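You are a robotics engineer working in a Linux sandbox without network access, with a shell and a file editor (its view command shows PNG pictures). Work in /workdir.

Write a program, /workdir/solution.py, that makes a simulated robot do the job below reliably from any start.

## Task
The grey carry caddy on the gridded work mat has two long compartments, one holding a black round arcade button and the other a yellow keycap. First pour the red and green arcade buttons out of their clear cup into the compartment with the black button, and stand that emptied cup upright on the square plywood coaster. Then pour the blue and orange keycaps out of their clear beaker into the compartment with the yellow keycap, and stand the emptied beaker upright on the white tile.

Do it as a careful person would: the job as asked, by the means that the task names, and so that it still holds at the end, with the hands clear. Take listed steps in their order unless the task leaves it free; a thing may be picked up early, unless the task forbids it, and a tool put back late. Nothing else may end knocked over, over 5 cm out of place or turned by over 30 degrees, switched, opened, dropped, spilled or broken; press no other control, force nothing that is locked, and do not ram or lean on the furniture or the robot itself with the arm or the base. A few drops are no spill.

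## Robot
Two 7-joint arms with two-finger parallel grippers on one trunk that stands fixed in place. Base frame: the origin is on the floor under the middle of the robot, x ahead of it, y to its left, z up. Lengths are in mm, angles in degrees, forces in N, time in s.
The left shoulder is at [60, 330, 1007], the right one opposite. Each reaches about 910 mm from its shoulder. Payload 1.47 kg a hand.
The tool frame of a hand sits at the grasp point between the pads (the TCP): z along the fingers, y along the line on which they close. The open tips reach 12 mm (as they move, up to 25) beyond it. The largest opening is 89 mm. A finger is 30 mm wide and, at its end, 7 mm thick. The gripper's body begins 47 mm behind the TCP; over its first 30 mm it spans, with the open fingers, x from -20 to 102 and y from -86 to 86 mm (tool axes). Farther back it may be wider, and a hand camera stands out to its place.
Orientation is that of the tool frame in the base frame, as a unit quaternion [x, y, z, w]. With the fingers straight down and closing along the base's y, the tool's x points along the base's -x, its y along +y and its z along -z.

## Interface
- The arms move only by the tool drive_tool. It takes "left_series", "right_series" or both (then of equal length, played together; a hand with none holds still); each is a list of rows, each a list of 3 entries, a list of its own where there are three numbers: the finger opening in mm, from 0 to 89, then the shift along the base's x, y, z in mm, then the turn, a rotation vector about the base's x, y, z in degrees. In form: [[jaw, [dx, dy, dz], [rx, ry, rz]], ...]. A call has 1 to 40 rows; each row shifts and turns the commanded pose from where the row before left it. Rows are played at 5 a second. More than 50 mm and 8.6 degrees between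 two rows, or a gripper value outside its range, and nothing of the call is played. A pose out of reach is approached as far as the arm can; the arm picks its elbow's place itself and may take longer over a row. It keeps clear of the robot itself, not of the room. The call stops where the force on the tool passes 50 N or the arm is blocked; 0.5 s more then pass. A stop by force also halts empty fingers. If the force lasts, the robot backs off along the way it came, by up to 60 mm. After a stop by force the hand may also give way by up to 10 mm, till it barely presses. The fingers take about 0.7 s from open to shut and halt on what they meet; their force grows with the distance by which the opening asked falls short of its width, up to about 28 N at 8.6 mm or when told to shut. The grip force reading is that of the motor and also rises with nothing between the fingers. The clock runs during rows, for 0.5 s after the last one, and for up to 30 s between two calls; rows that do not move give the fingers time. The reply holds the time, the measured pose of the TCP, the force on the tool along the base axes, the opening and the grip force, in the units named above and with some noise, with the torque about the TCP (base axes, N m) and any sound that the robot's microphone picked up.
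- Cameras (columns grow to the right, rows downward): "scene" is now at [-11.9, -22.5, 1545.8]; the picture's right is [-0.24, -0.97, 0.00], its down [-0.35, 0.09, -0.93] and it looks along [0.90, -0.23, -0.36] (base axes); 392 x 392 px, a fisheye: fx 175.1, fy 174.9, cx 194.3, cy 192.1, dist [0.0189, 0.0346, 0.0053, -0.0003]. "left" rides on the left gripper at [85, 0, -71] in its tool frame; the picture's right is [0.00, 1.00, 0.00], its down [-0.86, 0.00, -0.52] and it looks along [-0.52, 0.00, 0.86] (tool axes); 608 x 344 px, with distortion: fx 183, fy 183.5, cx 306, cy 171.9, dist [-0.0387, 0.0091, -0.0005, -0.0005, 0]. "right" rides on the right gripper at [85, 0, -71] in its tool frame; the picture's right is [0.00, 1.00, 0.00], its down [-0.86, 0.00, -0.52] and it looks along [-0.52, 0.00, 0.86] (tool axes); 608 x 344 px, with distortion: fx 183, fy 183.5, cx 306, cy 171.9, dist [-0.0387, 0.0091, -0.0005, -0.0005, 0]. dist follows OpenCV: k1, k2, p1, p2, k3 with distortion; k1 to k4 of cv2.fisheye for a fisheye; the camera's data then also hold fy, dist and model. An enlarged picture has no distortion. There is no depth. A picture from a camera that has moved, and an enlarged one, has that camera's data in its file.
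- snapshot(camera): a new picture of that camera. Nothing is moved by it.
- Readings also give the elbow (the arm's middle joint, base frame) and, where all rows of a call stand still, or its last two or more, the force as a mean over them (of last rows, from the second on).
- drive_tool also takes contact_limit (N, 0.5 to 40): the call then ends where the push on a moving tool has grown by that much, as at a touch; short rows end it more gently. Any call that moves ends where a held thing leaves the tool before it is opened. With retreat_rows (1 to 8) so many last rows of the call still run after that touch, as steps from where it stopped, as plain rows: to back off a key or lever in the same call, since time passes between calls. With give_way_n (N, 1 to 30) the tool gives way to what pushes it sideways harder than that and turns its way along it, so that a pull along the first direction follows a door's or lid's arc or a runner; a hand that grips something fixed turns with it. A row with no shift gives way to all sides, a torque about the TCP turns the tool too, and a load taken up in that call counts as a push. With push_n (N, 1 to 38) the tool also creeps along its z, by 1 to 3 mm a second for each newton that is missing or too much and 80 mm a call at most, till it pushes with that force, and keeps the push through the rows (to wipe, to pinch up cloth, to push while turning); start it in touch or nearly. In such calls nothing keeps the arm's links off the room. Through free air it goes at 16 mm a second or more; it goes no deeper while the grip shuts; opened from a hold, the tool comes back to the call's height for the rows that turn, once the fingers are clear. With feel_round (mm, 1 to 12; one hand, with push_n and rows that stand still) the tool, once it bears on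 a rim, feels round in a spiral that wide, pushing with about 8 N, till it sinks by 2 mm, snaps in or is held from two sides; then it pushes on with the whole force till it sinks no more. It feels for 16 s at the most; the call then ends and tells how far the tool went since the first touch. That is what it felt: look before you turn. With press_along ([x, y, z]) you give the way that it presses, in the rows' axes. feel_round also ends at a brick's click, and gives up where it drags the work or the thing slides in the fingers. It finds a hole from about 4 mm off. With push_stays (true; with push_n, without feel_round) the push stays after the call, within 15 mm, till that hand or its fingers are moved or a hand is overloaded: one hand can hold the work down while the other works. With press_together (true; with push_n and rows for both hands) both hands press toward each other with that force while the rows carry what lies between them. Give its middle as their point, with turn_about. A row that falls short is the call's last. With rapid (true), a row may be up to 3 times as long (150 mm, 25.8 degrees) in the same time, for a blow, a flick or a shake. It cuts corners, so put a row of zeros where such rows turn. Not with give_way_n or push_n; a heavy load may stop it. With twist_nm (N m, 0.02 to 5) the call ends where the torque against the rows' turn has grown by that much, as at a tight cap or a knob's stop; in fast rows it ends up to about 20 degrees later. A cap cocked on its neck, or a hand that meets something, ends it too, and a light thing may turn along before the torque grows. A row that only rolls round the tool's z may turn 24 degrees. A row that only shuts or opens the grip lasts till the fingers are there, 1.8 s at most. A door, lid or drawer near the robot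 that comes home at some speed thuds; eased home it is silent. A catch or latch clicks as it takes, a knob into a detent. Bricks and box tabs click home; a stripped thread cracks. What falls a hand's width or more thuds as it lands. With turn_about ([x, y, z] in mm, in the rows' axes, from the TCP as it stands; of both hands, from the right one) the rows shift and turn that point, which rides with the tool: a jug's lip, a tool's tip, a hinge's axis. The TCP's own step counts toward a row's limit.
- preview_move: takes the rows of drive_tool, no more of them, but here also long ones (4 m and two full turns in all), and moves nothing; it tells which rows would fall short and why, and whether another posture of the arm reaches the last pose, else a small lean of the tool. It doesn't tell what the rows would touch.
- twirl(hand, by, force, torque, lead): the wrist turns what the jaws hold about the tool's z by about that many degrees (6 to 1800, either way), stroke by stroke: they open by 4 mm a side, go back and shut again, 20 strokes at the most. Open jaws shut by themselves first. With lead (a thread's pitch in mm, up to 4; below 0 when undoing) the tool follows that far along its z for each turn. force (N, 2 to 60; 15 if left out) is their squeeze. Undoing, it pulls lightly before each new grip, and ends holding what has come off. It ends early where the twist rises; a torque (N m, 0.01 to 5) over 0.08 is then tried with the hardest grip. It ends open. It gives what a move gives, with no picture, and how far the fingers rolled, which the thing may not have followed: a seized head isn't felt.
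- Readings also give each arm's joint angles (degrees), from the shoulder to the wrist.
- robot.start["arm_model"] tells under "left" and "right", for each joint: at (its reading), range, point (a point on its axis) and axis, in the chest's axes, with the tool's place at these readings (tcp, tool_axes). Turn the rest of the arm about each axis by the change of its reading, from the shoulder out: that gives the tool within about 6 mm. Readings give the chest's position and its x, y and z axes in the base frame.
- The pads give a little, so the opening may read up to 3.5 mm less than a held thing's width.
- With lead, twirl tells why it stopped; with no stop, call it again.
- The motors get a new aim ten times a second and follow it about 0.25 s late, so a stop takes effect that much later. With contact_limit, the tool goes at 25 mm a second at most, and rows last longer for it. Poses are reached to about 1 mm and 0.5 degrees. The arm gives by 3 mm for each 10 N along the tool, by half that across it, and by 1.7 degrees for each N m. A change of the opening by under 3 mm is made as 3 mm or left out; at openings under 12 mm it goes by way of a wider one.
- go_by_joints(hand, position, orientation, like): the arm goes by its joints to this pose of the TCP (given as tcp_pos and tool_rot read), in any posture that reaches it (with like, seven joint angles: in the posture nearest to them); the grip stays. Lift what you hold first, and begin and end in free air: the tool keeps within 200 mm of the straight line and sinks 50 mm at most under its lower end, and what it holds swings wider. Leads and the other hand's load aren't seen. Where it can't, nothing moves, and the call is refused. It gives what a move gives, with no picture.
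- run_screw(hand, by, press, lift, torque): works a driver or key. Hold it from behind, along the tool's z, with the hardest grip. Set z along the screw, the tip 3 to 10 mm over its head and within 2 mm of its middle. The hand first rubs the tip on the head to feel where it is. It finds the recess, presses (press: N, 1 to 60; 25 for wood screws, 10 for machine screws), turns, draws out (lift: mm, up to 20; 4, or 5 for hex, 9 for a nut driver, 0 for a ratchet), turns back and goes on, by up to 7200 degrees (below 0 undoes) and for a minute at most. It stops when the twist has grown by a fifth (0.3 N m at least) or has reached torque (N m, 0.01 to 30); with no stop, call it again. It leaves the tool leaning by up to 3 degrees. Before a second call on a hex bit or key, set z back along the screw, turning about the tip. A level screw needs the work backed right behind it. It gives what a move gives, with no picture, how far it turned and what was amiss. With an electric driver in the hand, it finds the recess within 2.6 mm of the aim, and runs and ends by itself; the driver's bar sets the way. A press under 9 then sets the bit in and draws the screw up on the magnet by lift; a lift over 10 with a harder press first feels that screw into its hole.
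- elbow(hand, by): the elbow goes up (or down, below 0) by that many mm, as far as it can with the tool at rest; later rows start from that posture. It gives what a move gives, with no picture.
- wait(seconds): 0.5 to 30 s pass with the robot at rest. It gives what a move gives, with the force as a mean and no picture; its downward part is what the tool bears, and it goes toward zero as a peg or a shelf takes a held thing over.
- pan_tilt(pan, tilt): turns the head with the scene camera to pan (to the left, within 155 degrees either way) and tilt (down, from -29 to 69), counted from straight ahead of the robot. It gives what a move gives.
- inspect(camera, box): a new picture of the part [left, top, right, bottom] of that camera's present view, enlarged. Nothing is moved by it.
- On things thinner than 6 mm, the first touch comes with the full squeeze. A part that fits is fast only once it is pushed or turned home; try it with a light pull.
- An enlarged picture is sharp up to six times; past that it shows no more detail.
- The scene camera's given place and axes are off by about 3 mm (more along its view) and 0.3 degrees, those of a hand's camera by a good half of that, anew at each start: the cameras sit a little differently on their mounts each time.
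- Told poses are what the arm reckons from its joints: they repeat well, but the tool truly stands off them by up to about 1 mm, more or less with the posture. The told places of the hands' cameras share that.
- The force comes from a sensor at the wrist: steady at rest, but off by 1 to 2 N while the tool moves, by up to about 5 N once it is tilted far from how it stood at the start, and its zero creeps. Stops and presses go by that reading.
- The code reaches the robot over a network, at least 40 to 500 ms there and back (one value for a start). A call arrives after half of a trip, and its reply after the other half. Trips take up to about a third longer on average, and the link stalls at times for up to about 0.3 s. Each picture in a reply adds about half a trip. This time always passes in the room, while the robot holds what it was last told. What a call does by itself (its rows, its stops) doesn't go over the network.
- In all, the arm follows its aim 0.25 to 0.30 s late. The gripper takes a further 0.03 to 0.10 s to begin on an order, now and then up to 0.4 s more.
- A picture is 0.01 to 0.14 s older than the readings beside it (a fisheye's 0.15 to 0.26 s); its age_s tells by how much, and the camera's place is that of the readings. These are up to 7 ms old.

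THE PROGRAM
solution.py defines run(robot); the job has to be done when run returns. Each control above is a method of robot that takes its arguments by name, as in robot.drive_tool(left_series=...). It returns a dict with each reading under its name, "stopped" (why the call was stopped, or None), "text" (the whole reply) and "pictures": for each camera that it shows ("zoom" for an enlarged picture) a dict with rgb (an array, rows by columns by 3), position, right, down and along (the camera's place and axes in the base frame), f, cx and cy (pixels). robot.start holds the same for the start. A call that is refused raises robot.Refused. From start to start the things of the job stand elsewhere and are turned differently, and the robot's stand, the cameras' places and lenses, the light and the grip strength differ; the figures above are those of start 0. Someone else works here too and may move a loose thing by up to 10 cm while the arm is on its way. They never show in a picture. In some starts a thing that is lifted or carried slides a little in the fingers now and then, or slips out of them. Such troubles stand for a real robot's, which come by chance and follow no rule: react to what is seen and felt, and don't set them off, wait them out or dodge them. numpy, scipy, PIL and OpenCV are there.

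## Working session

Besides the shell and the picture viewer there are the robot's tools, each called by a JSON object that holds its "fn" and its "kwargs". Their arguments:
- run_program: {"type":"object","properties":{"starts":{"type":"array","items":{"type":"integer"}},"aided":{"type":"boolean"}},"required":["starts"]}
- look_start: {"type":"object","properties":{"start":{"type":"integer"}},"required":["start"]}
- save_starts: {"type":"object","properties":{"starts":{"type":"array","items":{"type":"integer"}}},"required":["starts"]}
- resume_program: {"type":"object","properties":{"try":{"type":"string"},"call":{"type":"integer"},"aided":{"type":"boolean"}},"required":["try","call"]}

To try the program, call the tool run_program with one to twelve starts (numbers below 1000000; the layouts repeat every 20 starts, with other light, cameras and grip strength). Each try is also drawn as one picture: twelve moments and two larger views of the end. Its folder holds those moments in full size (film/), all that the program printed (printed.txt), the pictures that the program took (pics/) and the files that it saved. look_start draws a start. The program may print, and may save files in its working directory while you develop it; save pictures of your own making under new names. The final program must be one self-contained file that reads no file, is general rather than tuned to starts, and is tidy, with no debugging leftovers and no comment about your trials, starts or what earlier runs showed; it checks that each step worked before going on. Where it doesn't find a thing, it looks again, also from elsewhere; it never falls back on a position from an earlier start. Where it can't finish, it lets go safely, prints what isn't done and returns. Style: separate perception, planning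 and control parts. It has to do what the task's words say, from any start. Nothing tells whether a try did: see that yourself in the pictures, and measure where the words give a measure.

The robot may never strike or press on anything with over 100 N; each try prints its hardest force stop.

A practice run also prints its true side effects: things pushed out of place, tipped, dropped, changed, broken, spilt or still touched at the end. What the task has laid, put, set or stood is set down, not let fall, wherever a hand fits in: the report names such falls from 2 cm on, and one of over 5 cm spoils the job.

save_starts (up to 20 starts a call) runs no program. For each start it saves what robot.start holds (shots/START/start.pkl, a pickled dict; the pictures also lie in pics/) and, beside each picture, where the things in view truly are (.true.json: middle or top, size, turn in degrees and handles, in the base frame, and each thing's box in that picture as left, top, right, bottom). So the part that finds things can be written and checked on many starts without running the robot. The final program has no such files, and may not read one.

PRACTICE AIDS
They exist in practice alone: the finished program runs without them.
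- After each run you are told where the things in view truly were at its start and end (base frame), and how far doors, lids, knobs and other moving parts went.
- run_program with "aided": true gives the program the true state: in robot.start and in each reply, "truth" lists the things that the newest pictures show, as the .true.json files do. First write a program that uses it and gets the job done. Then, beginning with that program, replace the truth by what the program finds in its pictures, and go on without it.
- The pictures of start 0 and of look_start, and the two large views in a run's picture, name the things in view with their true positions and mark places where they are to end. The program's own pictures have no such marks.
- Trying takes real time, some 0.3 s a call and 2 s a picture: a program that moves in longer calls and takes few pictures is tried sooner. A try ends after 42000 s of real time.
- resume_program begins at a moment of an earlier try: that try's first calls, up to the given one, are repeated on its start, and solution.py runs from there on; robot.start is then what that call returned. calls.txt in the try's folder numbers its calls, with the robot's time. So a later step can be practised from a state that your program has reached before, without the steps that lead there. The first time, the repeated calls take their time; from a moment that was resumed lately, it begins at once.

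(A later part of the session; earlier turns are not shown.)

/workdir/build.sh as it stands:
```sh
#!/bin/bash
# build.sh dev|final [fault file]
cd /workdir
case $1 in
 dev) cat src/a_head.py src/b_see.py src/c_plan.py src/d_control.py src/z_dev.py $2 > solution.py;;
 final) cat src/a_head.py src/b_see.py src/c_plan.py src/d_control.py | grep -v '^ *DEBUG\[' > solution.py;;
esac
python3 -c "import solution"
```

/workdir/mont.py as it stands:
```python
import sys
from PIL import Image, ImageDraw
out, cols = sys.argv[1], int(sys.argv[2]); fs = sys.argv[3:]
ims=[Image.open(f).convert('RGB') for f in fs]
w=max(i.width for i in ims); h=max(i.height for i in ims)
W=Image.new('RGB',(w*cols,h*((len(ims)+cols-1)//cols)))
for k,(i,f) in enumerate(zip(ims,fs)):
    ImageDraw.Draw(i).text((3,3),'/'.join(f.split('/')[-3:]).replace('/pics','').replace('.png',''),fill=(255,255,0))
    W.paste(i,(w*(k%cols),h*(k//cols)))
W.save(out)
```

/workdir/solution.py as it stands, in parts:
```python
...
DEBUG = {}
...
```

{"fn": "run_program", "kwargs": {"starts": [102,74,62,14,26,52,53,59], "aided": true}}

```text
start 102: the program ran to its end; ended at 309 s after 119 calls; force stops 0; side effects: none; picture: runs/029_start102/film.png
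truly, at the start (base frame, mm): empty measuring cup middle [655.0, -469.0, 856.0], turned -90.0 degrees; caddy top [700.0, -248.0, 817.0], turned 0.0 degrees; arcade button middle [655.0, -456.0, 827.0], turned -90.0 degrees; arcade button middle [655.0, -482.0, 827.0], turned -90.0 degrees; plywood coaster middle [520.0, -633.0, 815.0], turned -49.0 degrees; lab beaker middle [668.0, 71.0, 860.0], turned 0.0 degrees; caddy top [700.0, -131.0, 817.0], turned 0.0 degrees; transfer tile middle [529.0, 51.0, 816.0], turned -98.0 degrees
truly, at the end (base frame, mm): empty measuring cup middle [520.0, -632.0, 861.0], turned -127.0 degrees; caddy top [700.0, -248.0, 817.0], turned 0.0 degrees; arcade button middle [569.0, -250.0, 827.0], turned -127.0 degrees; arcade button middle [699.0, -250.0, 827.0], turned -10.0 degrees; plywood coaster middle [520.0, -633.0, 815.0], turned -49.0 degrees; lab beaker middle [525.0, 53.0, 867.0], turned -14.0 degrees; caddy top [700.0, -131.0, 817.0], turned 0.0 degrees; keycap middle [608.0, -116.0, 822.0], turned 129.0 degrees; keycap middle [597.0, -170.0, 826.0], turned 68.0 degrees; transfer tile middle [529.0, 51.0, 816.0], turned -98.0 degrees; carry caddy middle [700.0, -189.0, 918.0], turned 0.0 degrees
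truly, parts that move: end cabinet first drawer slides from 0 (shut) to 383 (open) mm: 0 at the start, 0 to 0 on the way, 0 at the end; wide cabinet first drawer slides from 0 (shut) to 317 (open) mm: 0 at the start, 0 to 0 on the way, 0 at the end; middle cabinet first drawer slides from 0 (shut) to 383 (open) mm: 0 at the start, 0 to 0 on the way, 0 at the end

start 74: the program ran to its end; ended at 239 s after 99 calls; force stops 0; side effects: none; picture: runs/029_start74/film.png
truly, at the start (base frame, mm): empty measuring cup middle [655.0, -463.0, 856.0], turned -90.0 degrees; caddy top [700.0, -242.0, 817.0], turned 0.0 degrees; arcade button middle [655.0, -450.0, 827.0], turned -90.0 degrees; arcade button middle [655.0, -476.0, 827.0], turned -90.0 degrees; plywood coaster middle [528.0, -465.0, 815.0], turned 158.0 degrees; lab beaker middle [668.0, 77.0, 860.0], turned 0.0 degrees; caddy top [700.0, -125.0, 817.0], turned 0.0 degrees; transfer tile middle [565.0, 153.0, 816.0], turned 91.0 degrees
truly, at the end (base frame, mm): empty measuring cup middle [527.0, -467.0, 861.0], turned -93.0 degrees; caddy top [700.0, -242.0, 817.0], turned 0.0 degrees; arcade button middle [578.0, -222.0, 827.0], turned -40.0 degrees; arcade button middle [617.0, -218.0, 827.0], turned 26.0 degrees; plywood coaster middle [528.0, -465.0, 815.0], turned 158.0 degrees; lab beaker middle [563.0, 156.0, 867.0], turned -14.0 degrees; caddy top [700.0, -125.0, 817.0], turned 0.0 degrees; keycap middle [557.0, -132.0, 822.0], turned -132.0 degrees; keycap middle [580.0, -87.0, 826.0], turned 62.0 degrees; transfer tile middle [565.0, 153.0, 816.0], turned 91.0 degrees; carry caddy middle [700.0, -183.0, 918.0], turned 0.0 degrees
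truly, parts that move: end cabinet first drawer slides from 0 (shut) to 383 (open) mm: 0 at the start, 0 to 0 on the way, 0 at the end; wide cabinet first drawer slides from 0 (shut) to 317 (open) mm: 0 at the start, 0 to 0 on the way, 0 at the end; middle cabinet first drawer slides from 0 (shut) to 383 (open) mm: 0 at the start, 0 to 0 on the way, 0 at the end

start 62: the program ran to its end; ended at 256 s after 119 calls; force stops 0; side effects: none; picture: runs/029_start62/film.png
truly, at the start (base frame, mm): empty measuring cup middle [655.0, -469.0, 856.0], turned -90.0 degrees; caddy top [700.0, -248.0, 817.0], turned 0.0 degrees; arcade button middle [655.0, -456.0, 827.0], turned -90.0 degrees; arcade button middle [655.0, -482.0, 827.0], turned -90.0 degrees; plywood coaster middle [520.0, -633.0, 815.0], turned -49.0 degrees; lab beaker middle [668.0, 71.0, 860.0], turned 0.0 degrees; caddy top [700.0, -131.0, 817.0], turned 0.0 degrees; transfer tile middle [529.0, 51.0, 816.0], turned -98.0 degrees
truly, at the end (base frame, mm): empty measuring cup middle [525.0, -632.0, 861.0], turned -123.0 degrees; caddy top [700.0, -248.0, 817.0], turned 0.0 degrees; arcade button middle [556.0, -275.0, 827.0], turned 4.0 degrees; arcade button middle [702.0, -253.0, 827.0], turned 147.0 degrees; plywood coaster middle [520.0, -633.0, 815.0], turned -49.0 degrees; lab beaker middle [530.0, 46.0, 867.0], turned -15.0 degrees; caddy top [700.0, -131.0, 817.0], turned 0.0 degrees; keycap middle [608.0, -148.0, 822.0], turned -121.0 degrees; keycap middle [625.0, -130.0, 822.0], turned 135.0 degrees; transfer tile middle [529.0, 51.0, 816.0], turned -98.0 degrees; carry caddy middle [700.0, -189.0, 918.0], turned 0.0 degrees
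truly, parts that move: end cabinet first drawer slides from 0 (shut) to 383 (open) mm: 0 at the start, 0 to 0 on the way, 0 at the end; wide cabinet first drawer slides from 0 (shut) to 317 (open) mm: 0 at the start, 0 to 0 on the way, 0 at the end; middle cabinet first drawer slides from 0 (shut) to 383 (open) mm: 0 at the start, 0 to 0 on the way, 0 at the end

start 14: the program ran to its end; ended at 269 s after 99 calls; force stops 0; side effects: none; picture: runs/029_start14/film.png
truly, at the start (base frame, mm): empty measuring cup middle [655.0, -463.0, 856.0], turned -90.0 degrees; caddy top [700.0, -242.0, 817.0], turned 0.0 degrees; arcade button middle [655.0, -450.0, 827.0], turned -90.0 degrees; arcade button middle [655.0, -476.0, 827.0], turned -90.0 degrees; plywood coaster middle [528.0, -465.0, 815.0], turned 158.0 degrees; lab beaker middle [668.0, 77.0, 860.0], turned 0.0 degrees; caddy top [700.0, -125.0, 817.0], turned 0.0 degrees; transfer tile middle [565.0, 153.0, 816.0], turned 91.0 degrees
truly, at the end (base frame, mm): empty measuring cup middle [531.0, -465.0, 861.0], turned -99.0 degrees; caddy top [700.0, -242.0, 817.0], turned 0.0 degrees; arcade button middle [627.0, -208.0, 827.0], turned -154.0 degrees; arcade button middle [647.0, -238.0, 827.0], turned 81.0 degrees; plywood coaster middle [528.0, -465.0, 815.0], turned 158.0 degrees; lab beaker middle [565.0, 153.0, 867.0], turned -14.0 degrees; caddy top [700.0, -125.0, 817.0], turned 0.0 degrees; keycap middle [628.0, -105.0, 822.0], turned -160.0 degrees; keycap middle [573.0, -109.0, 826.0], turned 89.0 degrees; transfer tile middle [565.0, 153.0, 816.0], turned 91.0 degrees; carry caddy middle [700.0, -183.0, 918.0], turned 0.0 degrees
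truly, parts that move: end cabinet first drawer slides from 0 (shut) to 383 (open) mm: 0 at the start, 0 to 0 on the way, 0 at the end; wide cabinet first drawer slides from 0 (shut) to 317 (open) mm: 0 at the start, 0 to 0 on the way, 0 at the end; middle cabinet first drawer slides from 0 (shut) to 383 (open) mm: 0 at the start, 0 to 0 on the way, 0 at the end

start 26: the program ran to its end; ended at 249 s after 99 calls; force stops 0; side effects: none; picture: runs/029_start26/film.png
truly, at the start (base frame, mm): empty measuring cup middle [575.0, -280.0, 856.0], turned -90.0 degrees; caddy top [620.0, -59.0, 817.0], turned 0.0 degrees; arcade button middle [575.0, -267.0, 827.0], turned -90.0 degrees; arcade button middle [575.0, -293.0, 827.0], turned -90.0 degrees; plywood coaster middle [444.0, -316.0, 815.0], turned -170.0 degrees; lab beaker middle [588.0, 260.0, 860.0], turned 0.0 degrees; caddy top [620.0, 58.0, 817.0], turned 0.0 degrees; transfer tile middle [448.0, 249.0, 816.0], turned -168.0 degrees
truly, at the end (base frame, mm): empty measuring cup middle [445.0, -316.0, 861.0], turned -93.0 degrees; caddy top [620.0, -59.0, 817.0], turned 0.0 degrees; arcade button middle [484.0, -38.0, 827.0], turned -144.0 degrees; arcade button middle [634.0, -25.0, 827.0], turned -129.0 degrees; plywood coaster middle [444.0, -316.0, 815.0], turned -170.0 degrees; lab beaker middle [445.0, 253.0, 867.0], turned -5.0 degrees; caddy top [620.0, 58.0, 817.0], turned 0.0 degrees; keycap middle [536.0, 55.0, 822.0], turned 109.0 degrees; keycap middle [510.0, 67.0, 822.0], turned 71.0 degrees; transfer tile middle [448.0, 249.0, 816.0], turned -168.0 degrees
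truly, parts that move: wide cabinet first drawer slides from 0 (shut) to 317 (open) mm: 0 at the start, 0 to 0 on the way, 0 at the end; middle cabinet first drawer slides from 0 (shut) to 383 (open) mm: 0 at the start, 0 to 0 on the way, 0 at the end; middle cabinet second drawer slides from 0 (shut) to 383 (open) mm: -0 at the start, -0 to -0 on the way, -0 at the end

start 52: the program ran to its end; ended at 227 s after 99 calls; force stops 0; side effects: none; picture: runs/029_start52/film.png
truly, at the start (base frame, mm): empty measuring cup middle [655.0, -330.0, 856.0], turned -90.0 degrees; caddy top [700.0, -109.0, 817.0], turned 0.0 degrees; arcade button middle [655.0, -317.0, 827.0], turned -90.0 degrees; arcade button middle [655.0, -343.0, 827.0], turned -90.0 degrees; plywood coaster middle [693.0, -452.0, 815.0], turned -32.0 degrees; lab beaker middle [668.0, 210.0, 860.0], turned 0.0 degrees; caddy top [700.0, 8.0, 817.0], turned 0.0 degrees; transfer tile middle [684.0, 343.0, 816.0], turned -34.0 degrees
truly, at the end (base frame, mm): empty measuring cup middle [695.0, -454.0, 861.0], turned -113.0 degrees; caddy top [700.0, -109.0, 817.0], turned 0.0 degrees; arcade button middle [563.0, -137.0, 827.0], turned 98.0 degrees; arcade button middle [676.0, -79.0, 827.0], turned -77.0 degrees; plywood coaster middle [693.0, -452.0, 815.0], turned -33.0 degrees; lab beaker middle [689.0, 340.0, 867.0], turned 17.0 degrees; caddy top [700.0, 8.0, 817.0], turned 0.0 degrees; keycap middle [638.0, 53.0, 826.0], turned -3.0 degrees; keycap middle [594.0, 48.0, 826.0], turned 127.0 degrees; transfer tile middle [684.0, 343.0, 816.0], turned -34.0 degrees
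truly, parts that move: wide cabinet first drawer slides from 0 (shut) to 317 (open) mm: 0 at the start, 0 to 0 on the way, 0 at the end; end cabinet first drawer slides from 0 (shut) to 383 (open) mm: 0 at the start, 0 to 0 on the way, 0 at the end; middle cabinet first drawer slides from 0 (shut) to 383 (open) mm: 0 at the start, 0 to 0 on the way, 0 at the end; middle cabinet second drawer slides from 0 (shut) to 383 (open) mm: -0 at the start, -0 to -0 on the way, -0 at the end

start 53: the program ran to its end; ended at 245 s after 99 calls; force stops 0; side effects: none; picture: runs/029_start53/film.png
truly, at the start (base frame, mm): empty measuring cup middle [697.0, -280.0, 856.0], turned -90.0 degrees; caddy top [742.0, -59.0, 817.0], turned 0.0 degrees; arcade button middle [697.0, -267.0, 827.0], turned -90.0 degrees; arcade button middle [697.0, -293.0, 827.0], turned -90.0 degrees; plywood coaster middle [563.0, -426.0, 815.0], turned 16.0 degrees; lab beaker middle [710.0, 260.0, 860.0], turned 0.0 degrees; caddy top [742.0, 58.0, 817.0], turned 0.0 degrees; transfer tile middle [725.0, 455.0, 816.0], turned 38.0 degrees
truly, at the end (base frame, mm): empty measuring cup middle [566.0, -424.0, 861.0], turned -113.0 degrees; caddy top [742.0, -59.0, 817.0], turned 0.0 degrees; arcade button middle [668.0, -24.0, 827.0], turned 159.0 degrees; arcade button middle [652.0, -93.0, 827.0], turned 142.0 degrees; plywood coaster middle [563.0, -426.0, 815.0], turned 16.0 degrees; lab beaker middle [725.0, 455.0, 867.0], turned 16.0 degrees; caddy top [742.0, 58.0, 817.0], turned 0.0 degrees; keycap middle [813.0, 41.0, 826.0], turned 45.0 degrees; keycap middle [682.0, 33.0, 822.0], turned -30.0 degrees; transfer tile middle [725.0, 455.0, 816.0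], turned 38.0 degrees
truly, parts that move: wide cabinet first drawer slides from 0 (shut) to 317 (open) mm: 0 at the start, 0 to 0 on the way, 0 at the end; middle cabinet first drawer slides from 0 (shut) to 383 (open) mm: 0 at the start, 0 to 0 on the way, 0 at the end; middle cabinet second drawer slides from 0 (shut) to 383 (open) mm: -0 at the start, -0 to -0 on the way, -0 at the end

start 59: the program ran to its end; ended at 266 s after 99 calls; force stops 0; side effects: none; picture: runs/029_start59/film.png
truly, at the start (base frame, mm): empty measuring cup middle [605.0, -399.0, 856.0], turned -90.0 degrees; caddy top [650.0, -178.0, 817.0], turned 0.0 degrees; arcade button middle [605.0, -386.0, 827.0], turned -90.0 degrees; arcade button middle [605.0, -412.0, 827.0], turned -90.0 degrees; plywood coaster middle [530.0, -543.0, 815.0], turned 17.0 degrees; lab beaker middle [618.0, 141.0, 860.0], turned 0.0 degrees; caddy top [650.0, -61.0, 817.0], turned 0.0 degrees; transfer tile middle [539.0, 282.0, 816.0], turned 97.0 degrees
truly, at the end (base frame, mm): empty measuring cup middle [527.0, -545.0, 861.0], turned -118.0 degrees; caddy top [650.0, -178.0, 817.0], turned 0.0 degrees; arcade button middle [501.0, -190.0, 827.0], turned -2.0 degrees; arcade button middle [544.0, -172.0, 827.0], turned -107.0 degrees; plywood coaster middle [530.0, -543.0, 815.0], turned 17.0 degrees; lab beaker middle [536.0, 282.0, 867.0], turned 27.0 degrees; caddy top [650.0, -61.0, 817.0], turned 0.0 degrees; keycap middle [522.0, -65.0, 822.0], turned -58.0 degrees; keycap middle [502.0, -39.0, 822.0], turned 2.0 degrees; transfer tile middle [539.0, 282.0, 816.0], turned 97.0 degrees; carry caddy middle [650.0, -119.0, 918.0], turned 0.0 degrees
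truly, parts that move: end cabinet first drawer slides from 0 (shut) to 383 (open) mm: 0 at the start, 0 to 0 on the way, 0 at the end; wide cabinet first drawer slides from 0 (shut) to 317 (open) mm: 0 at the start, 0 to 0 on the way, 0 at the end; end cabinet second drawer slides from 0 (shut) to 383 (open) mm: 0 at the start, 0 to 0 on the way, 0 at the end; middle cabinet first drawer slides from 0 (shut) to 383 (open) mm: 0 at the start, 0 to 0 on the way, 0 at the end
```

```bash
cd /workdir && ./build.sh final && grep -c "DEBUG\|Recorder\|truth" solution.py; awk 'length>120' solution.py | wc -l; diff solution_final_v3.py.txt solution.py; cp solution.py solution_final_v4.py.txt
```

```text
0
0
849c849,850
< ATTEMPTS = 5
---
> ATTEMPTS = 5            # how often a single step is tried
> RECOVERIES = 12         # how often a task is taken up again after a trouble
1118c1119,1123
<             hand.go_by_joints(lookout)
---
>             try:
>                 hand.go_by_joints(lookout)
>             except Trouble:
>                 hand.move([Pose(lookout.p, hand.pose.R)])
>                 hand.go_by_joints(lookout)
1322c1327
<         for attempt in range(1, ATTEMPTS + 1):
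---
>         for troubles in itertools.count():
1324c1329
<                 if attempt > 1:
---
>                 if troubles:
1328c1333
<                 if attempt == ATTEMPTS or isinstance(trouble, Lost):
---
>                 if troubles == RECOVERIES or isinstance(trouble, Lost):
```

{"fn": "run_program", "kwargs": {"starts": [89,90,91,92,93,94,95,96,97,98,99,100]}}

```text
start 89: the program ran to its end; ended at 258 s after 99 calls; force stops 0; side effects: none; picture: runs/030_start89/film.png
truly, at the start (base frame, mm): empty measuring cup middle [705.0, -276.0, 856.0], turned -90.0 degrees; caddy top [750.0, -55.0, 817.0], turned 0.0 degrees; arcade button middle [705.0, -263.0, 827.0], turned -90.0 degrees; arcade button middle [705.0, -289.0, 827.0], turned -90.0 degrees; plywood coaster middle [576.0, -388.0, 815.0], turned 160.0 degrees; lab beaker middle [718.0, 264.0, 860.0], turned 0.0 degrees; caddy top [750.0, 62.0, 817.0], turned 0.0 degrees; transfer tile middle [570.0, 273.0, 816.0], turned 1.0 degrees
truly, at the end (base frame, mm): empty measuring cup middle [578.0, -389.0, 861.0], turned -111.0 degrees; caddy top [750.0, -55.0, 817.0], turned 0.0 degrees; plywood coaster middle [576.0, -388.0, 815.0], turned 160.0 degrees; lab beaker middle [568.0, 273.0, 867.0], turned -31.0 degrees; caddy top [750.0, 62.0, 817.0], turned 0.0 degrees; keycap middle [659.0, 99.0, 822.0], turned -151.0 degrees; keycap middle [625.0, 105.0, 826.0], turned 52.0 degrees; transfer tile middle [570.0, 273.0, 816.0], turned 1.0 degrees
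truly, parts that move: wide cabinet first drawer slides from 0 (shut) to 317 (open) mm: 0 at the start, 0 to 0 on the way, 0 at the end; middle cabinet first drawer slides from 0 (shut) to 383 (open) mm: 0 at the start, 0 to 0 on the way, 0 at the end; middle cabinet second drawer slides from 0 (shut) to 383 (open) mm: -0 at the start, -0 to -0 on the way, -0 at the end

start 90: the program ran to its end; ended at 239 s after 99 calls; force stops 0; side effects: none; picture: runs/030_start90/film.png
truly, at the start (base frame, mm): empty measuring cup middle [655.0, -347.0, 856.0], turned -90.0 degrees; caddy top [700.0, -126.0, 817.0], turned 0.0 degrees; arcade button middle [655.0, -334.0, 827.0], turned -90.0 degrees; arcade button middle [655.0, -360.0, 827.0], turned -90.0 degrees; plywood coaster middle [521.0, -449.0, 815.0], turned 30.0 degrees; lab beaker middle [668.0, 193.0, 860.0], turned 0.0 degrees; caddy top [700.0, -9.0, 817.0], turned 0.0 degrees; transfer tile middle [569.0, 356.0, 816.0], turned 5.0 degrees
truly, at the end (base frame, mm): empty measuring cup middle [523.0, -450.0, 861.0], turned -113.0 degrees; caddy top [700.0, -126.0, 817.0], turned 0.0 degrees; arcade button middle [578.0, -114.0, 827.0], turned -129.0 degrees; arcade button middle [556.0, -116.0, 827.0], turned -85.0 degrees; plywood coaster middle [521.0, -449.0, 815.0], turned 30.0 degrees; lab beaker middle [567.0, 356.0, 867.0], turned 26.0 degrees; caddy top [700.0, -9.0, 817.0], turned 0.0 degrees; keycap middle [552.0, -11.0, 826.0], turned 51.0 degrees; keycap middle [575.0, 33.0, 826.0], turned 51.0 degrees; transfer tile middle [569.0, 356.0, 816.0], turned 5.0 degrees
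truly, parts that move: wide cabinet first drawer slides from 0 (shut) to 317 (open) mm: 0 at the start, 0 to 0 on the way, 0 at the end; middle cabinet first drawer slides from 0 (shut) to 383 (open) mm: 0 at the start, 0 to 0 on the way, 0 at the end; middle cabinet second drawer slides from 0 (shut) to 383 (open) mm: -0 at the start, -0 to -0 on the way, -0 at the end

start 91: the program ran to its end; ended at 231 s after 99 calls; force stops 0; side effects: none; picture: runs/030_start91/film.png
truly, at the start (base frame, mm): empty measuring cup middle [705.0, -459.0, 856.0], turned -90.0 degrees; caddy top [750.0, -238.0, 817.0], turned 0.0 degrees; arcade button middle [705.0, -446.0, 827.0], turned -90.0 degrees; arcade button middle [705.0, -472.0, 827.0], turned -90.0 degrees; plywood coaster middle [595.0, -553.0, 815.0], turned -116.0 degrees; lab beaker middle [718.0, 81.0, 860.0], turned 0.0 degrees; caddy top [750.0, -121.0, 817.0], turned 0.0 degrees; transfer tile middle [698.0, 243.0, 816.0], turned 67.0 degrees
truly, at the end (base frame, mm): empty measuring cup middle [595.0, -552.0, 861.0], turned -101.0 degrees; caddy top [750.0, -238.0, 817.0], turned 0.0 degrees; arcade button middle [889.0, -210.0, 827.0], turned 28.0 degrees; arcade button middle [662.0, -196.0, 827.0], turned 125.0 degrees; plywood coaster middle [595.0, -553.0, 815.0], turned -116.0 degrees; lab beaker middle [698.0, 243.0, 867.0], turned 12.0 degrees; caddy top [750.0, -121.0, 817.0], turned 0.0 degrees; keycap middle [655.0, -94.0, 822.0], turned -113.0 degrees; keycap middle [636.0, -156.0, 822.0], turned 53.0 degrees; transfer tile middle [698.0, 243.0, 816.0], turned 67.0 degrees
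truly, parts that move: end cabinet first drawer slides from 0 (shut) to 383 (open) mm: 0 at the start, 0 to 0 on the way, 0 at the end; wide cabinet first drawer slides from 0 (shut) to 317 (open) mm: 0 at the start, 0 to 0 on the way, 0 at the end; middle cabinet first drawer slides from 0 (shut) to 383 (open) mm: 0 at the start, 0 to 0 on the way, 0 at the end; middle cabinet second drawer slides from 0 (shut) to 383 (open) mm: -0 at the start, -0 to -0 on the way, -0 at the end

start 92: the program ran to its end; ended at 246 s after 99 calls; force stops 0; side effects: none; picture: runs/030_start92/film.png
truly, at the start (base frame, mm): empty measuring cup middle [655.0, -330.0, 856.0], turned -90.0 degrees; caddy top [700.0, -109.0, 817.0], turned 0.0 degrees; arcade button middle [655.0, -317.0, 827.0], turned -90.0 degrees; arcade button middle [655.0, -343.0, 827.0], turned -90.0 degrees; plywood coaster middle [693.0, -452.0, 815.0], turned -33.0 degrees; lab beaker middle [668.0, 210.0, 860.0], turned 0.0 degrees; caddy top [700.0, 8.0, 817.0], turned 0.0 degrees; transfer tile middle [684.0, 343.0, 816.0], turned -34.0 degrees
truly, at the end (base frame, mm): empty measuring cup middle [699.0, -451.0, 861.0], turned -110.0 degrees; caddy top [700.0, -109.0, 817.0], turned 0.0 degrees; arcade button middle [558.0, -97.0, 827.0], turned 14.0 degrees; arcade button middle [567.0, -74.0, 827.0], turned -105.0 degrees; plywood coaster middle [693.0, -452.0, 815.0], turned -33.0 degrees; lab beaker middle [684.0, 341.0, 867.0], turned 22.0 degrees; caddy top [700.0, 8.0, 817.0], turned 0.0 degrees; keycap middle [556.0, -25.0, 822.0], turned 93.0 degrees; keycap middle [636.0, -13.0, 822.0], turned -40.0 degrees; transfer tile middle [684.0, 343.0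, 816.0], turned -34.0 degrees
truly, parts that move: wide cabinet first drawer slides from 0 (shut) to 317 (open) mm: 0 at the start, 0 to 0 on the way, 0 at the end; end cabinet first drawer slides from 0 (shut) to 383 (open) mm: 0 at the start, 0 to 0 on the way, 0 at the end; middle cabinet first drawer slides from 0 (shut) to 383 (open) mm: 0 at the start, 0 to 0 on the way, 0 at the end; middle cabinet second drawer slides from 0 (shut) to 383 (open) mm: -0 at the start, -0 to -0 on the way, -0 at the end

start 93: the program ran to its end; ended at 243 s after 99 calls; force stops 0; side effects: none; picture: runs/030_start93/film.png
truly, at the start (base frame, mm): empty measuring cup middle [697.0, -280.0, 856.0], turned -90.0 degrees; caddy top [742.0, -59.0, 817.0], turned 0.0 degrees; arcade button middle [697.0, -267.0, 827.0], turned -90.0 degrees; arcade button middle [697.0, -293.0, 827.0], turned -90.0 degrees; plywood coaster middle [563.0, -426.0, 815.0], turned 16.0 degrees; lab beaker middle [710.0, 260.0, 860.0], turned 0.0 degrees; caddy top [742.0, 58.0, 817.0], turned 0.0 degrees; transfer tile middle [725.0, 455.0, 816.0], turned 38.0 degrees
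truly, at the end (base frame, mm): empty measuring cup middle [562.0, -427.0, 861.0], turned -114.0 degrees; caddy top [742.0, -59.0, 817.0], turned 0.0 degrees; arcade button middle [802.0, -51.0, 827.0], turned 180.0 degrees; plywood coaster middle [563.0, -426.0, 815.0], turned 16.0 degrees; lab beaker middle [722.0, 453.0, 867.0], turned 17.0 degrees; caddy top [742.0, 58.0, 817.0], turned 0.0 degrees; keycap middle [683.0, 91.0, 822.0], turned 6.0 degrees; keycap middle [701.0, 56.0, 822.0], turned 30.0 degrees; transfer tile middle [725.0, 455.0, 816.0], turned 38.0 degrees
truly, parts that move: wide cabinet first drawer slides from 0 (shut) to 317 (open) mm: 0 at the start, 0 to 0 on the way, 0 at the end; middle cabinet first drawer slides from 0 (shut) to 383 (open) mm: 0 at the start, 0 to 0 on the way, 0 at the end; middle cabinet second drawer slides from 0 (shut) to 383 (open) mm: -0 at the start, -0 to -0 on the way, -0 at the end

start 94: the program ran to its end; ended at 229 s after 99 calls; force stops 0; side effects: none; picture: runs/030_start94/film.png
truly, at the start (base frame, mm): empty measuring cup middle [655.0, -463.0, 856.0], turned -90.0 degrees; caddy top [700.0, -242.0, 817.0], turned 0.0 degrees; arcade button middle [655.0, -450.0, 827.0], turned -90.0 degrees; arcade button middle [655.0, -476.0, 827.0], turned -90.0 degrees; plywood coaster middle [528.0, -465.0, 815.0], turned 158.0 degrees; lab beaker middle [668.0, 77.0, 860.0], turned 0.0 degrees; caddy top [700.0, -125.0, 817.0], turned 0.0 degrees; transfer tile middle [565.0, 153.0, 816.0], turned 91.0 degrees
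truly, at the end (base frame, mm): empty measuring cup middle [534.0, -464.0, 861.0], turned -99.0 degrees; caddy top [700.0, -242.0, 817.0], turned 0.0 degrees; arcade button middle [572.0, -268.0, 827.0], turned 67.0 degrees; arcade button middle [554.0, -234.0, 827.0], turned -66.0 degrees; plywood coaster middle [528.0, -465.0, 815.0], turned 158.0 degrees; lab beaker middle [566.0, 150.0, 867.0], turned 6.0 degrees; caddy top [700.0, -125.0, 817.0], turned 0.0 degrees; keycap middle [562.0, -112.0, 822.0], turned 74.0 degrees; keycap middle [662.0, -98.0, 822.0], turned -120.0 degrees; transfer tile middle [565.0, 153.0, 816.0], turned 91.0 degrees; carry caddy middle [700.0, -183.0, 918.0], turned 0.0 degrees
truly, parts that move: end cabinet first drawer slides from 0 (shut) to 383 (open) mm: 0 at the start, 0 to 0 on the way, 0 at the end; wide cabinet first drawer slides from 0 (shut) to 317 (open) mm: 0 at the start, 0 to 0 on the way, 0 at the end; middle cabinet first drawer slides from 0 (shut) to 383 (open) mm: 0 at the start, 0 to 0 on the way, 0 at the end

start 95: the program ran to its end; ended at 297 s after 143 calls; force stops 0; side effects: coaster was pushed out of place; picture: runs/030_start95/film.png
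truly, at the start (base frame, mm): empty measuring cup middle [584.0, -330.0, 856.0], turned -90.0 degrees; caddy top [629.0, -109.0, 817.0], turned 0.0 degrees; arcade button middle [584.0, -317.0, 827.0], turned -90.0 degrees; arcade button middle [584.0, -343.0, 827.0], turned -90.0 degrees; plywood coaster middle [629.0, -435.0, 815.0], turned -89.0 degrees; lab beaker middle [597.0, 210.0, 860.0], turned 0.0 degrees; caddy top [629.0, 8.0, 817.0], turned 0.0 degrees; transfer tile middle [445.0, 253.0, 816.0], turned -81.0 degrees
truly, at the end (base frame, mm): empty measuring cup middle [615.0, -504.0, 861.0], turned -118.0 degrees; caddy top [629.0, -109.0, 817.0], turned 0.0 degrees; arcade button middle [489.0, -92.0, 827.0], turned 77.0 degrees; arcade button middle [522.0, -87.0, 827.0], turned 70.0 degrees; plywood coaster middle [618.0, -506.0, 815.0], turned -96.0 degrees; lab beaker middle [443.0, 253.0, 867.0], turned -1.0 degrees; caddy top [629.0, 8.0, 817.0], turned 0.0 degrees; keycap middle [559.0, 43.0, 822.0], turned -107.0 degrees; keycap middle [510.0, 29.0, 822.0], turned 4.0 degrees; transfer tile middle [445.0, 253.0, 816.0], turned -81.0 degrees
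truly, parts that move: wide cabinet first drawer slides from 0 (shut) to 317 (open) mm: 0 at the start, 0 to 0 on the way, 0 at the end; end cabinet first drawer slides from 0 (shut) to 383 (open) mm: 0 at the start, 0 to 0 on the way, 0 at the end; middle cabinet first drawer slides from 0 (shut) to 383 (open) mm: 0 at the start, 0 to 0 on the way, 0 at the end; middle cabinet second drawer slides from 0 (shut) to 383 (open) mm: -0 at the start, -0 to -0 on the way, -0 at the end
Trying again, because the beaker has slid too far in the fingers.

start 96: the program ran to its end; ended at 302 s after 149 calls; force stops 0; side effects: none; picture: runs/030_start96/film.png
truly, at the start (base frame, mm): empty measuring cup middle [655.0, -365.0, 856.0], turned -90.0 degrees; caddy top [700.0, -144.0, 817.0], turned 0.0 degrees; arcade button middle [655.0, -352.0, 827.0], turned -90.0 degrees; arcade button middle [655.0, -378.0, 827.0], turned -90.0 degrees; plywood coaster middle [521.0, -323.0, 815.0], turned -153.0 degrees; lab beaker middle [668.0, 175.0, 860.0], turned 0.0 degrees; caddy top [700.0, -27.0, 817.0], turned 0.0 degrees; transfer tile middle [531.0, 208.0, 816.0], turned -55.0 degrees
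truly, at the end (base frame, mm): empty measuring cup middle [524.0, -322.0, 861.0], turned -91.0 degrees; caddy top [700.0, -144.0, 817.0], turned 0.0 degrees; arcade button middle [556.0, -150.0, 827.0], turned 155.0 degrees; arcade button middle [556.0, -105.0, 827.0], turned 170.0 degrees; plywood coaster middle [521.0, -323.0, 815.0], turned -153.0 degrees; lab beaker middle [530.0, 209.0, 867.0], turned 1.0 degrees; caddy top [700.0, -27.0, 817.0], turned 0.0 degrees; keycap middle [608.0, -66.0, 822.0], turned -66.0 degrees; keycap middle [550.0, -64.0, 822.0], turned -167.0 degrees; transfer tile middle [531.0, 208.0, 816.0], turned -55.0 degrees
truly, parts that move: wide cabinet first drawer slides from 0 (shut) to 317 (open) mm: 0 at the start, 0 to 0 on the way, 0 at the end; middle cabinet first drawer slides from 0 (shut) to 383 (open) mm: 0 at the start, 0 to 0 on the way, 0 at the end
Trying again, because the beaker has slid too far in the fingers.

start 97: the program ran to its end; ended at 222 s after 99 calls; force stops 0; side effects: none; picture: runs/030_start97/film.png
truly, at the start (base frame, mm): empty measuring cup middle [655.0, -421.0, 856.0], turned -90.0 degrees; caddy top [700.0, -200.0, 817.0], turned 0.0 degrees; arcade button middle [655.0, -408.0, 827.0], turned -90.0 degrees; arcade button middle [655.0, -434.0, 827.0], turned -90.0 degrees; plywood coaster middle [536.0, -429.0, 815.0], turned 154.0 degrees; lab beaker middle [668.0, 119.0, 860.0], turned 0.0 degrees; caddy top [700.0, -83.0, 817.0], turned 0.0 degrees; transfer tile middle [540.0, 192.0, 816.0], turned 66.0 degrees
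truly, at the end (base frame, mm): empty measuring cup middle [541.0, -430.0, 861.0], turned -95.0 degrees; caddy top [700.0, -200.0, 817.0], turned 0.0 degrees; arcade button middle [553.0, -198.0, 827.0], turned 167.0 degrees; arcade button middle [762.0, -201.0, 827.0], turned 95.0 degrees; plywood coaster middle [536.0, -429.0, 815.0], turned 154.0 degrees; lab beaker middle [538.0, 193.0, 867.0], turned 20.0 degrees; caddy top [700.0, -83.0, 817.0], turned 0.0 degrees; keycap middle [560.0, -59.0, 826.0], turned -112.0 degrees; keycap middle [667.0, -44.0, 822.0], turned -87.0 degrees; transfer tile middle [540.0, 192.0, 816.0], turned 66.0 degrees
truly, parts that move: wide cabinet first drawer slides from 0 (shut) to 317 (open) mm: 0 at the start, 0 to 0 on the way, 0 at the end; end cabinet first drawer slides from 0 (shut) to 383 (open) mm: 0 at the start, 0 to 0 on the way, 0 at the end; middle cabinet first drawer slides from 0 (shut) to 383 (open) mm: 0 at the start, 0 to 0 on the way, 0 at the end

start 98: the program ran to its end; ended at 240 s after 99 calls; force stops 0; side effects: none; picture: runs/030_start98/film.png
truly, at the start (base frame, mm): empty measuring cup middle [655.0, -183.0, 856.0], turned -90.0 degrees; caddy top [700.0, 38.0, 817.0], turned 0.0 degrees; arcade button middle [655.0, -170.0, 827.0], turned -90.0 degrees; arcade button middle [655.0, -196.0, 827.0], turned -90.0 degrees; plywood coaster middle [515.0, -253.0, 815.0], turned -98.0 degrees; lab beaker middle [668.0, 357.0, 860.0], turned 0.0 degrees; caddy top [700.0, 155.0, 817.0], turned 0.0 degrees; transfer tile middle [693.0, 490.0, 816.0], turned -110.0 degrees
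truly, at the end (base frame, mm): empty measuring cup middle [519.0, -252.0, 861.0], turned -96.0 degrees; caddy top [700.0, 38.0, 817.0], turned 0.0 degrees; arcade button middle [698.0, -4.0, 827.0], turned -100.0 degrees; plywood coaster middle [515.0, -253.0, 815.0], turned -98.0 degrees; lab beaker middle [693.0, 487.0, 867.0], turned 24.0 degrees; caddy top [700.0, 155.0, 817.0], turned 0.0 degrees; keycap middle [556.0, 125.0, 826.0], turned 35.0 degrees; keycap middle [634.0, 187.0, 822.0], turned -177.0 degrees; transfer tile middle [693.0, 490.0, 816.0], turned -110.0 degrees
truly, parts that move: wide cabinet first drawer slides from 0 (shut) to 317 (open) mm: 0 at the start, 0 to 0 on the way, 0 at the end; middle cabinet first drawer slides from 0 (shut) to 383 (open) mm: 0 at the start, 0 to 0 on the way, 0 at the end; middle cabinet second drawer slides from 0 (shut) to 383 (open) mm: -0 at the start, -0 to -0 on the way, -0 at the end

start 99: the program ran to its end; ended at 215 s after 99 calls; force stops 0; side effects: none; picture: runs/030_start99/film.png
truly, at the start (base frame, mm): empty measuring cup middle [605.0, -399.0, 856.0], turned -90.0 degrees; caddy top [650.0, -178.0, 817.0], turned 0.0 degrees; arcade button middle [605.0, -386.0, 827.0], turned -90.0 degrees; arcade button middle [605.0, -412.0, 827.0], turned -90.0 degrees; plywood coaster middle [530.0, -543.0, 815.0], turned 17.0 degrees; lab beaker middle [618.0, 141.0, 860.0], turned 0.0 degrees; caddy top [650.0, -61.0, 817.0], turned 0.0 degrees; transfer tile middle [539.0, 282.0, 816.0], turned 97.0 degrees
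truly, at the end (base frame, mm): empty measuring cup middle [534.0, -542.0, 861.0], turned -117.0 degrees; caddy top [650.0, -178.0, 817.0], turned 0.0 degrees; arcade button middle [572.0, -152.0, 827.0], turned 122.0 degrees; arcade button middle [593.0, -207.0, 827.0], turned 106.0 degrees; plywood coaster middle [530.0, -543.0, 815.0], turned 17.0 degrees; lab beaker middle [540.0, 279.0, 867.0], turned 17.0 degrees; caddy top [650.0, -61.0, 817.0], turned 0.0 degrees; keycap middle [555.0, -80.0, 822.0], turned 98.0 degrees; keycap middle [529.0, -30.0, 822.0], turned 22.0 degrees; transfer tile middle [539.0, 282.0, 816.0], turned 97.0 degrees; carry caddy middle [650.0, -119.0, 918.0], turned 0.0 degrees
truly, parts that move: end cabinet first drawer slides from 0 (shut) to 383 (open) mm: 0 at the start, 0 to 0 on the way, 0 at the end; wide cabinet first drawer slides from 0 (shut) to 317 (open) mm: 0 at the start, 0 to 0 on the way, 0 at the end; end cabinet second drawer slides from 0 (shut) to 383 (open) mm: 0 at the start, 0 to 0 on the way, 0 at the end; middle cabinet first drawer slides from 0 (shut) to 383 (open) mm: 0 at the start, 0 to 0 on the way, 0 at the end

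start 100: the program ran to its end; ended at 220 s after 99 calls; force stops 0; side effects: none; picture: runs/030_start100/film.png
truly, at the start (base frame, mm): empty measuring cup middle [766.0, -330.0, 856.0], turned -90.0 degrees; caddy top [811.0, -109.0, 817.0], turned 0.0 degrees; arcade button middle [766.0, -317.0, 827.0], turned -90.0 degrees; arcade button middle [766.0, -343.0, 827.0], turned -90.0 degrees; plywood coaster middle [645.0, -347.0, 815.0], turned -156.0 degrees; lab beaker middle [779.0, 210.0, 860.0], turned 0.0 degrees; caddy top [811.0, 8.0, 817.0], turned 0.0 degrees; transfer tile middle [727.0, 345.0, 816.0], turned 161.0 degrees
truly, at the end (base frame, mm): empty measuring cup middle [651.0, -343.0, 861.0], turned -93.0 degrees; caddy top [811.0, -109.0, 817.0], turned 0.0 degrees; arcade button middle [706.0, -132.0, 827.0], turned 137.0 degrees; arcade button middle [784.0, -142.0, 827.0], turned -103.0 degrees; plywood coaster middle [645.0, -347.0, 815.0], turned -156.0 degrees; lab beaker middle [729.0, 344.0, 867.0], turned 11.0 degrees; caddy top [811.0, 8.0, 817.0], turned 0.0 degrees; keycap middle [668.0, 32.0, 826.0], turned -80.0 degrees; keycap middle [709.0, 14.0, 822.0], turned 111.0 degrees; transfer tile middle [727.0, 345.0, 816.0], turned 161.0 degrees
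truly, parts that move: wide cabinet first drawer slides from 0 (shut) to 317 (open) mm: 0 at the start, 0 to 0 on the way, 0 at the end; middle cabinet first drawer slides from 0 (shut) to 383 (open) mm: 0 at the start, 0 to 0 on the way, 0 at the end; middle cabinet second drawer slides from 0 (shut) to 383 (open) mm: -0 at the start, -0 to -0 on the way, -0 at the end
```

```bash
cd /workdir && awk '{printf "%s:%s:%s ", $1,$2,$4}' runs/030_start95/calls.txt | cut -c1-2200; echo; ls runs/030_start95/pics/*.png | xargs -n1 basename | tr '\n' ' '; python mont.py /workdir/view/a.png 3 $(ls runs/030_start95/pics/*.png | grep -v 000_ | grep -v left | sed -n '2,16p')
```

```text
1:6.9:go_by_joints 2:7.0:snapshot 3:9.1:drive_tool 4:9.3:snapshot 5:16.4:go_by_joints 6:16.6:snapshot 7:18.9:drive_tool 8:19.0:snapshot 9:27.1:pan_tilt 10:27.3:inspect 11:43.2:preview_move 12:46.6:drive_tool 13:46.8:snapshot 14:49.9:drive_tool 15:50.1:snapshot 16:53.4:drive_tool 17:53.6:snapshot 18:55.6:drive_tool 19:57.4:drive_tool 20:57.6:snapshot 21:60.2:preview_move 22:61.8:drive_tool 23:62.0:snapshot 24:64.4:pan_tilt 25:64.6:inspect 26:64.9:snapshot 27:73.7:drive_tool 28:73.8:snapshot 29:76.4:pan_tilt 30:76.6:inspect 31:76.9:snapshot 32:91.8:drive_tool 33:93.0:drive_tool 34:94.7:wait 35:101.2:drive_tool 36:101.4:snapshot 37:103.5:preview_move 38:107.4:drive_tool 39:107.6:snapshot 40:111.0:drive_tool 41:111.1:snapshot 42:114.5:preview_move 43:116.3:drive_tool 44:116.5:snapshot 45:119.1:drive_tool 46:123.0:drive_tool 47:124.6:drive_tool 48:126.9:drive_tool 49:127.1:snapshot 50:129.3:drive_tool 51:131.0:go_by_joints 52:131.5:preview_move 53:137.8:drive_tool 54:138.0:snapshot 55:138.3:inspect 56:139.7:drive_tool 57:142.5:go_by_joints 58:142.9:preview_move 59:146.0:drive_tool 60:146.2:snapshot 61:149.2:drive_tool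 62:149.4:snapshot 63:152.7:drive_tool 64:153.1:snapshot 65:154.9:drive_tool 66:156.7:drive_tool 67:156.9:snapshot 68:159.0:preview_move 69:160.9:drive_tool 70:164.4:drive_tool 71:165.9:drive_tool 72:168.2:drive_tool 73:170.0:drive_tool 74:171.7:go_by_joints 75:172.9:pan_tilt 76:173.1:inspect 77:173.4:snapshot 78:173.7:snapshot 79:179.8:preview_move 80:182.2:drive_tool 81:182.3:snapshot 82:182.7:inspect 83:183.2:preview_move 84:184.7:drive_tool 85:184.8:snapshot 86:185.2:inspect 87:185.6:preview_move 88:188.2:drive_tool 89:188.4:snapshot 90:188.8:inspect 91:189.3:preview_move 92:194.1:drive_tool 93:194.2:snapshot 94:194.6:inspect 95:199.1:drive_tool 96:201.8:go_by_joints 97:202.2:preview_move 98:205.3:drive_tool 99:205.4:snapshot 100:208.2:drive_tool 101:208.4:snapshot 102:211.6:drive_tool 103:211.8:snapshot 104:213.8:drive_tool 105:215.5:drive_tool 106:215.7:snapshot 107:217.8:preview_move 108:219.3:drive_tool 109:219.5:snapshot 110:221.8:pan_tilt 111:222.0:inspect 112:222.3:snapshot 113:229.7:drive_tool 114:229.8:snapshot 115:232.1:pan_tilt 116:232.3:i

000_left.png 000_right.png 000_scene.png 003_left.png 005_left.png 008_right.png 010_right.png 013_zoom.png 017_right.png 020_right.png 022_right.png 026_right.png 030_right.png 032_zoom.png 033_left.png 036_right.png 038_zoom.png 039_left.png 046_right.png 050_right.png 052_right.png 056_right.png 062_right.png 068_right.png 070_zoom.png 076_left.png 078_left.png 080_left.png 084_left.png 094_zoom.png 096_left.png 097_right.png 100_left.png 102_zoom.png 105_left.png 106_zoom.png 109_left.png 110_zoom.png 114_left.png 115_zoom.png 121_left.png 123_left.png 125_left.png 128_left.png 132_left.png 134_zoom.png 135_right.png 138_left.png 140_zoom.png 141_right.png 147_left.png 151_left.png 156_left.png 162_left.png 163_zoom.png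 168_right.png 
```

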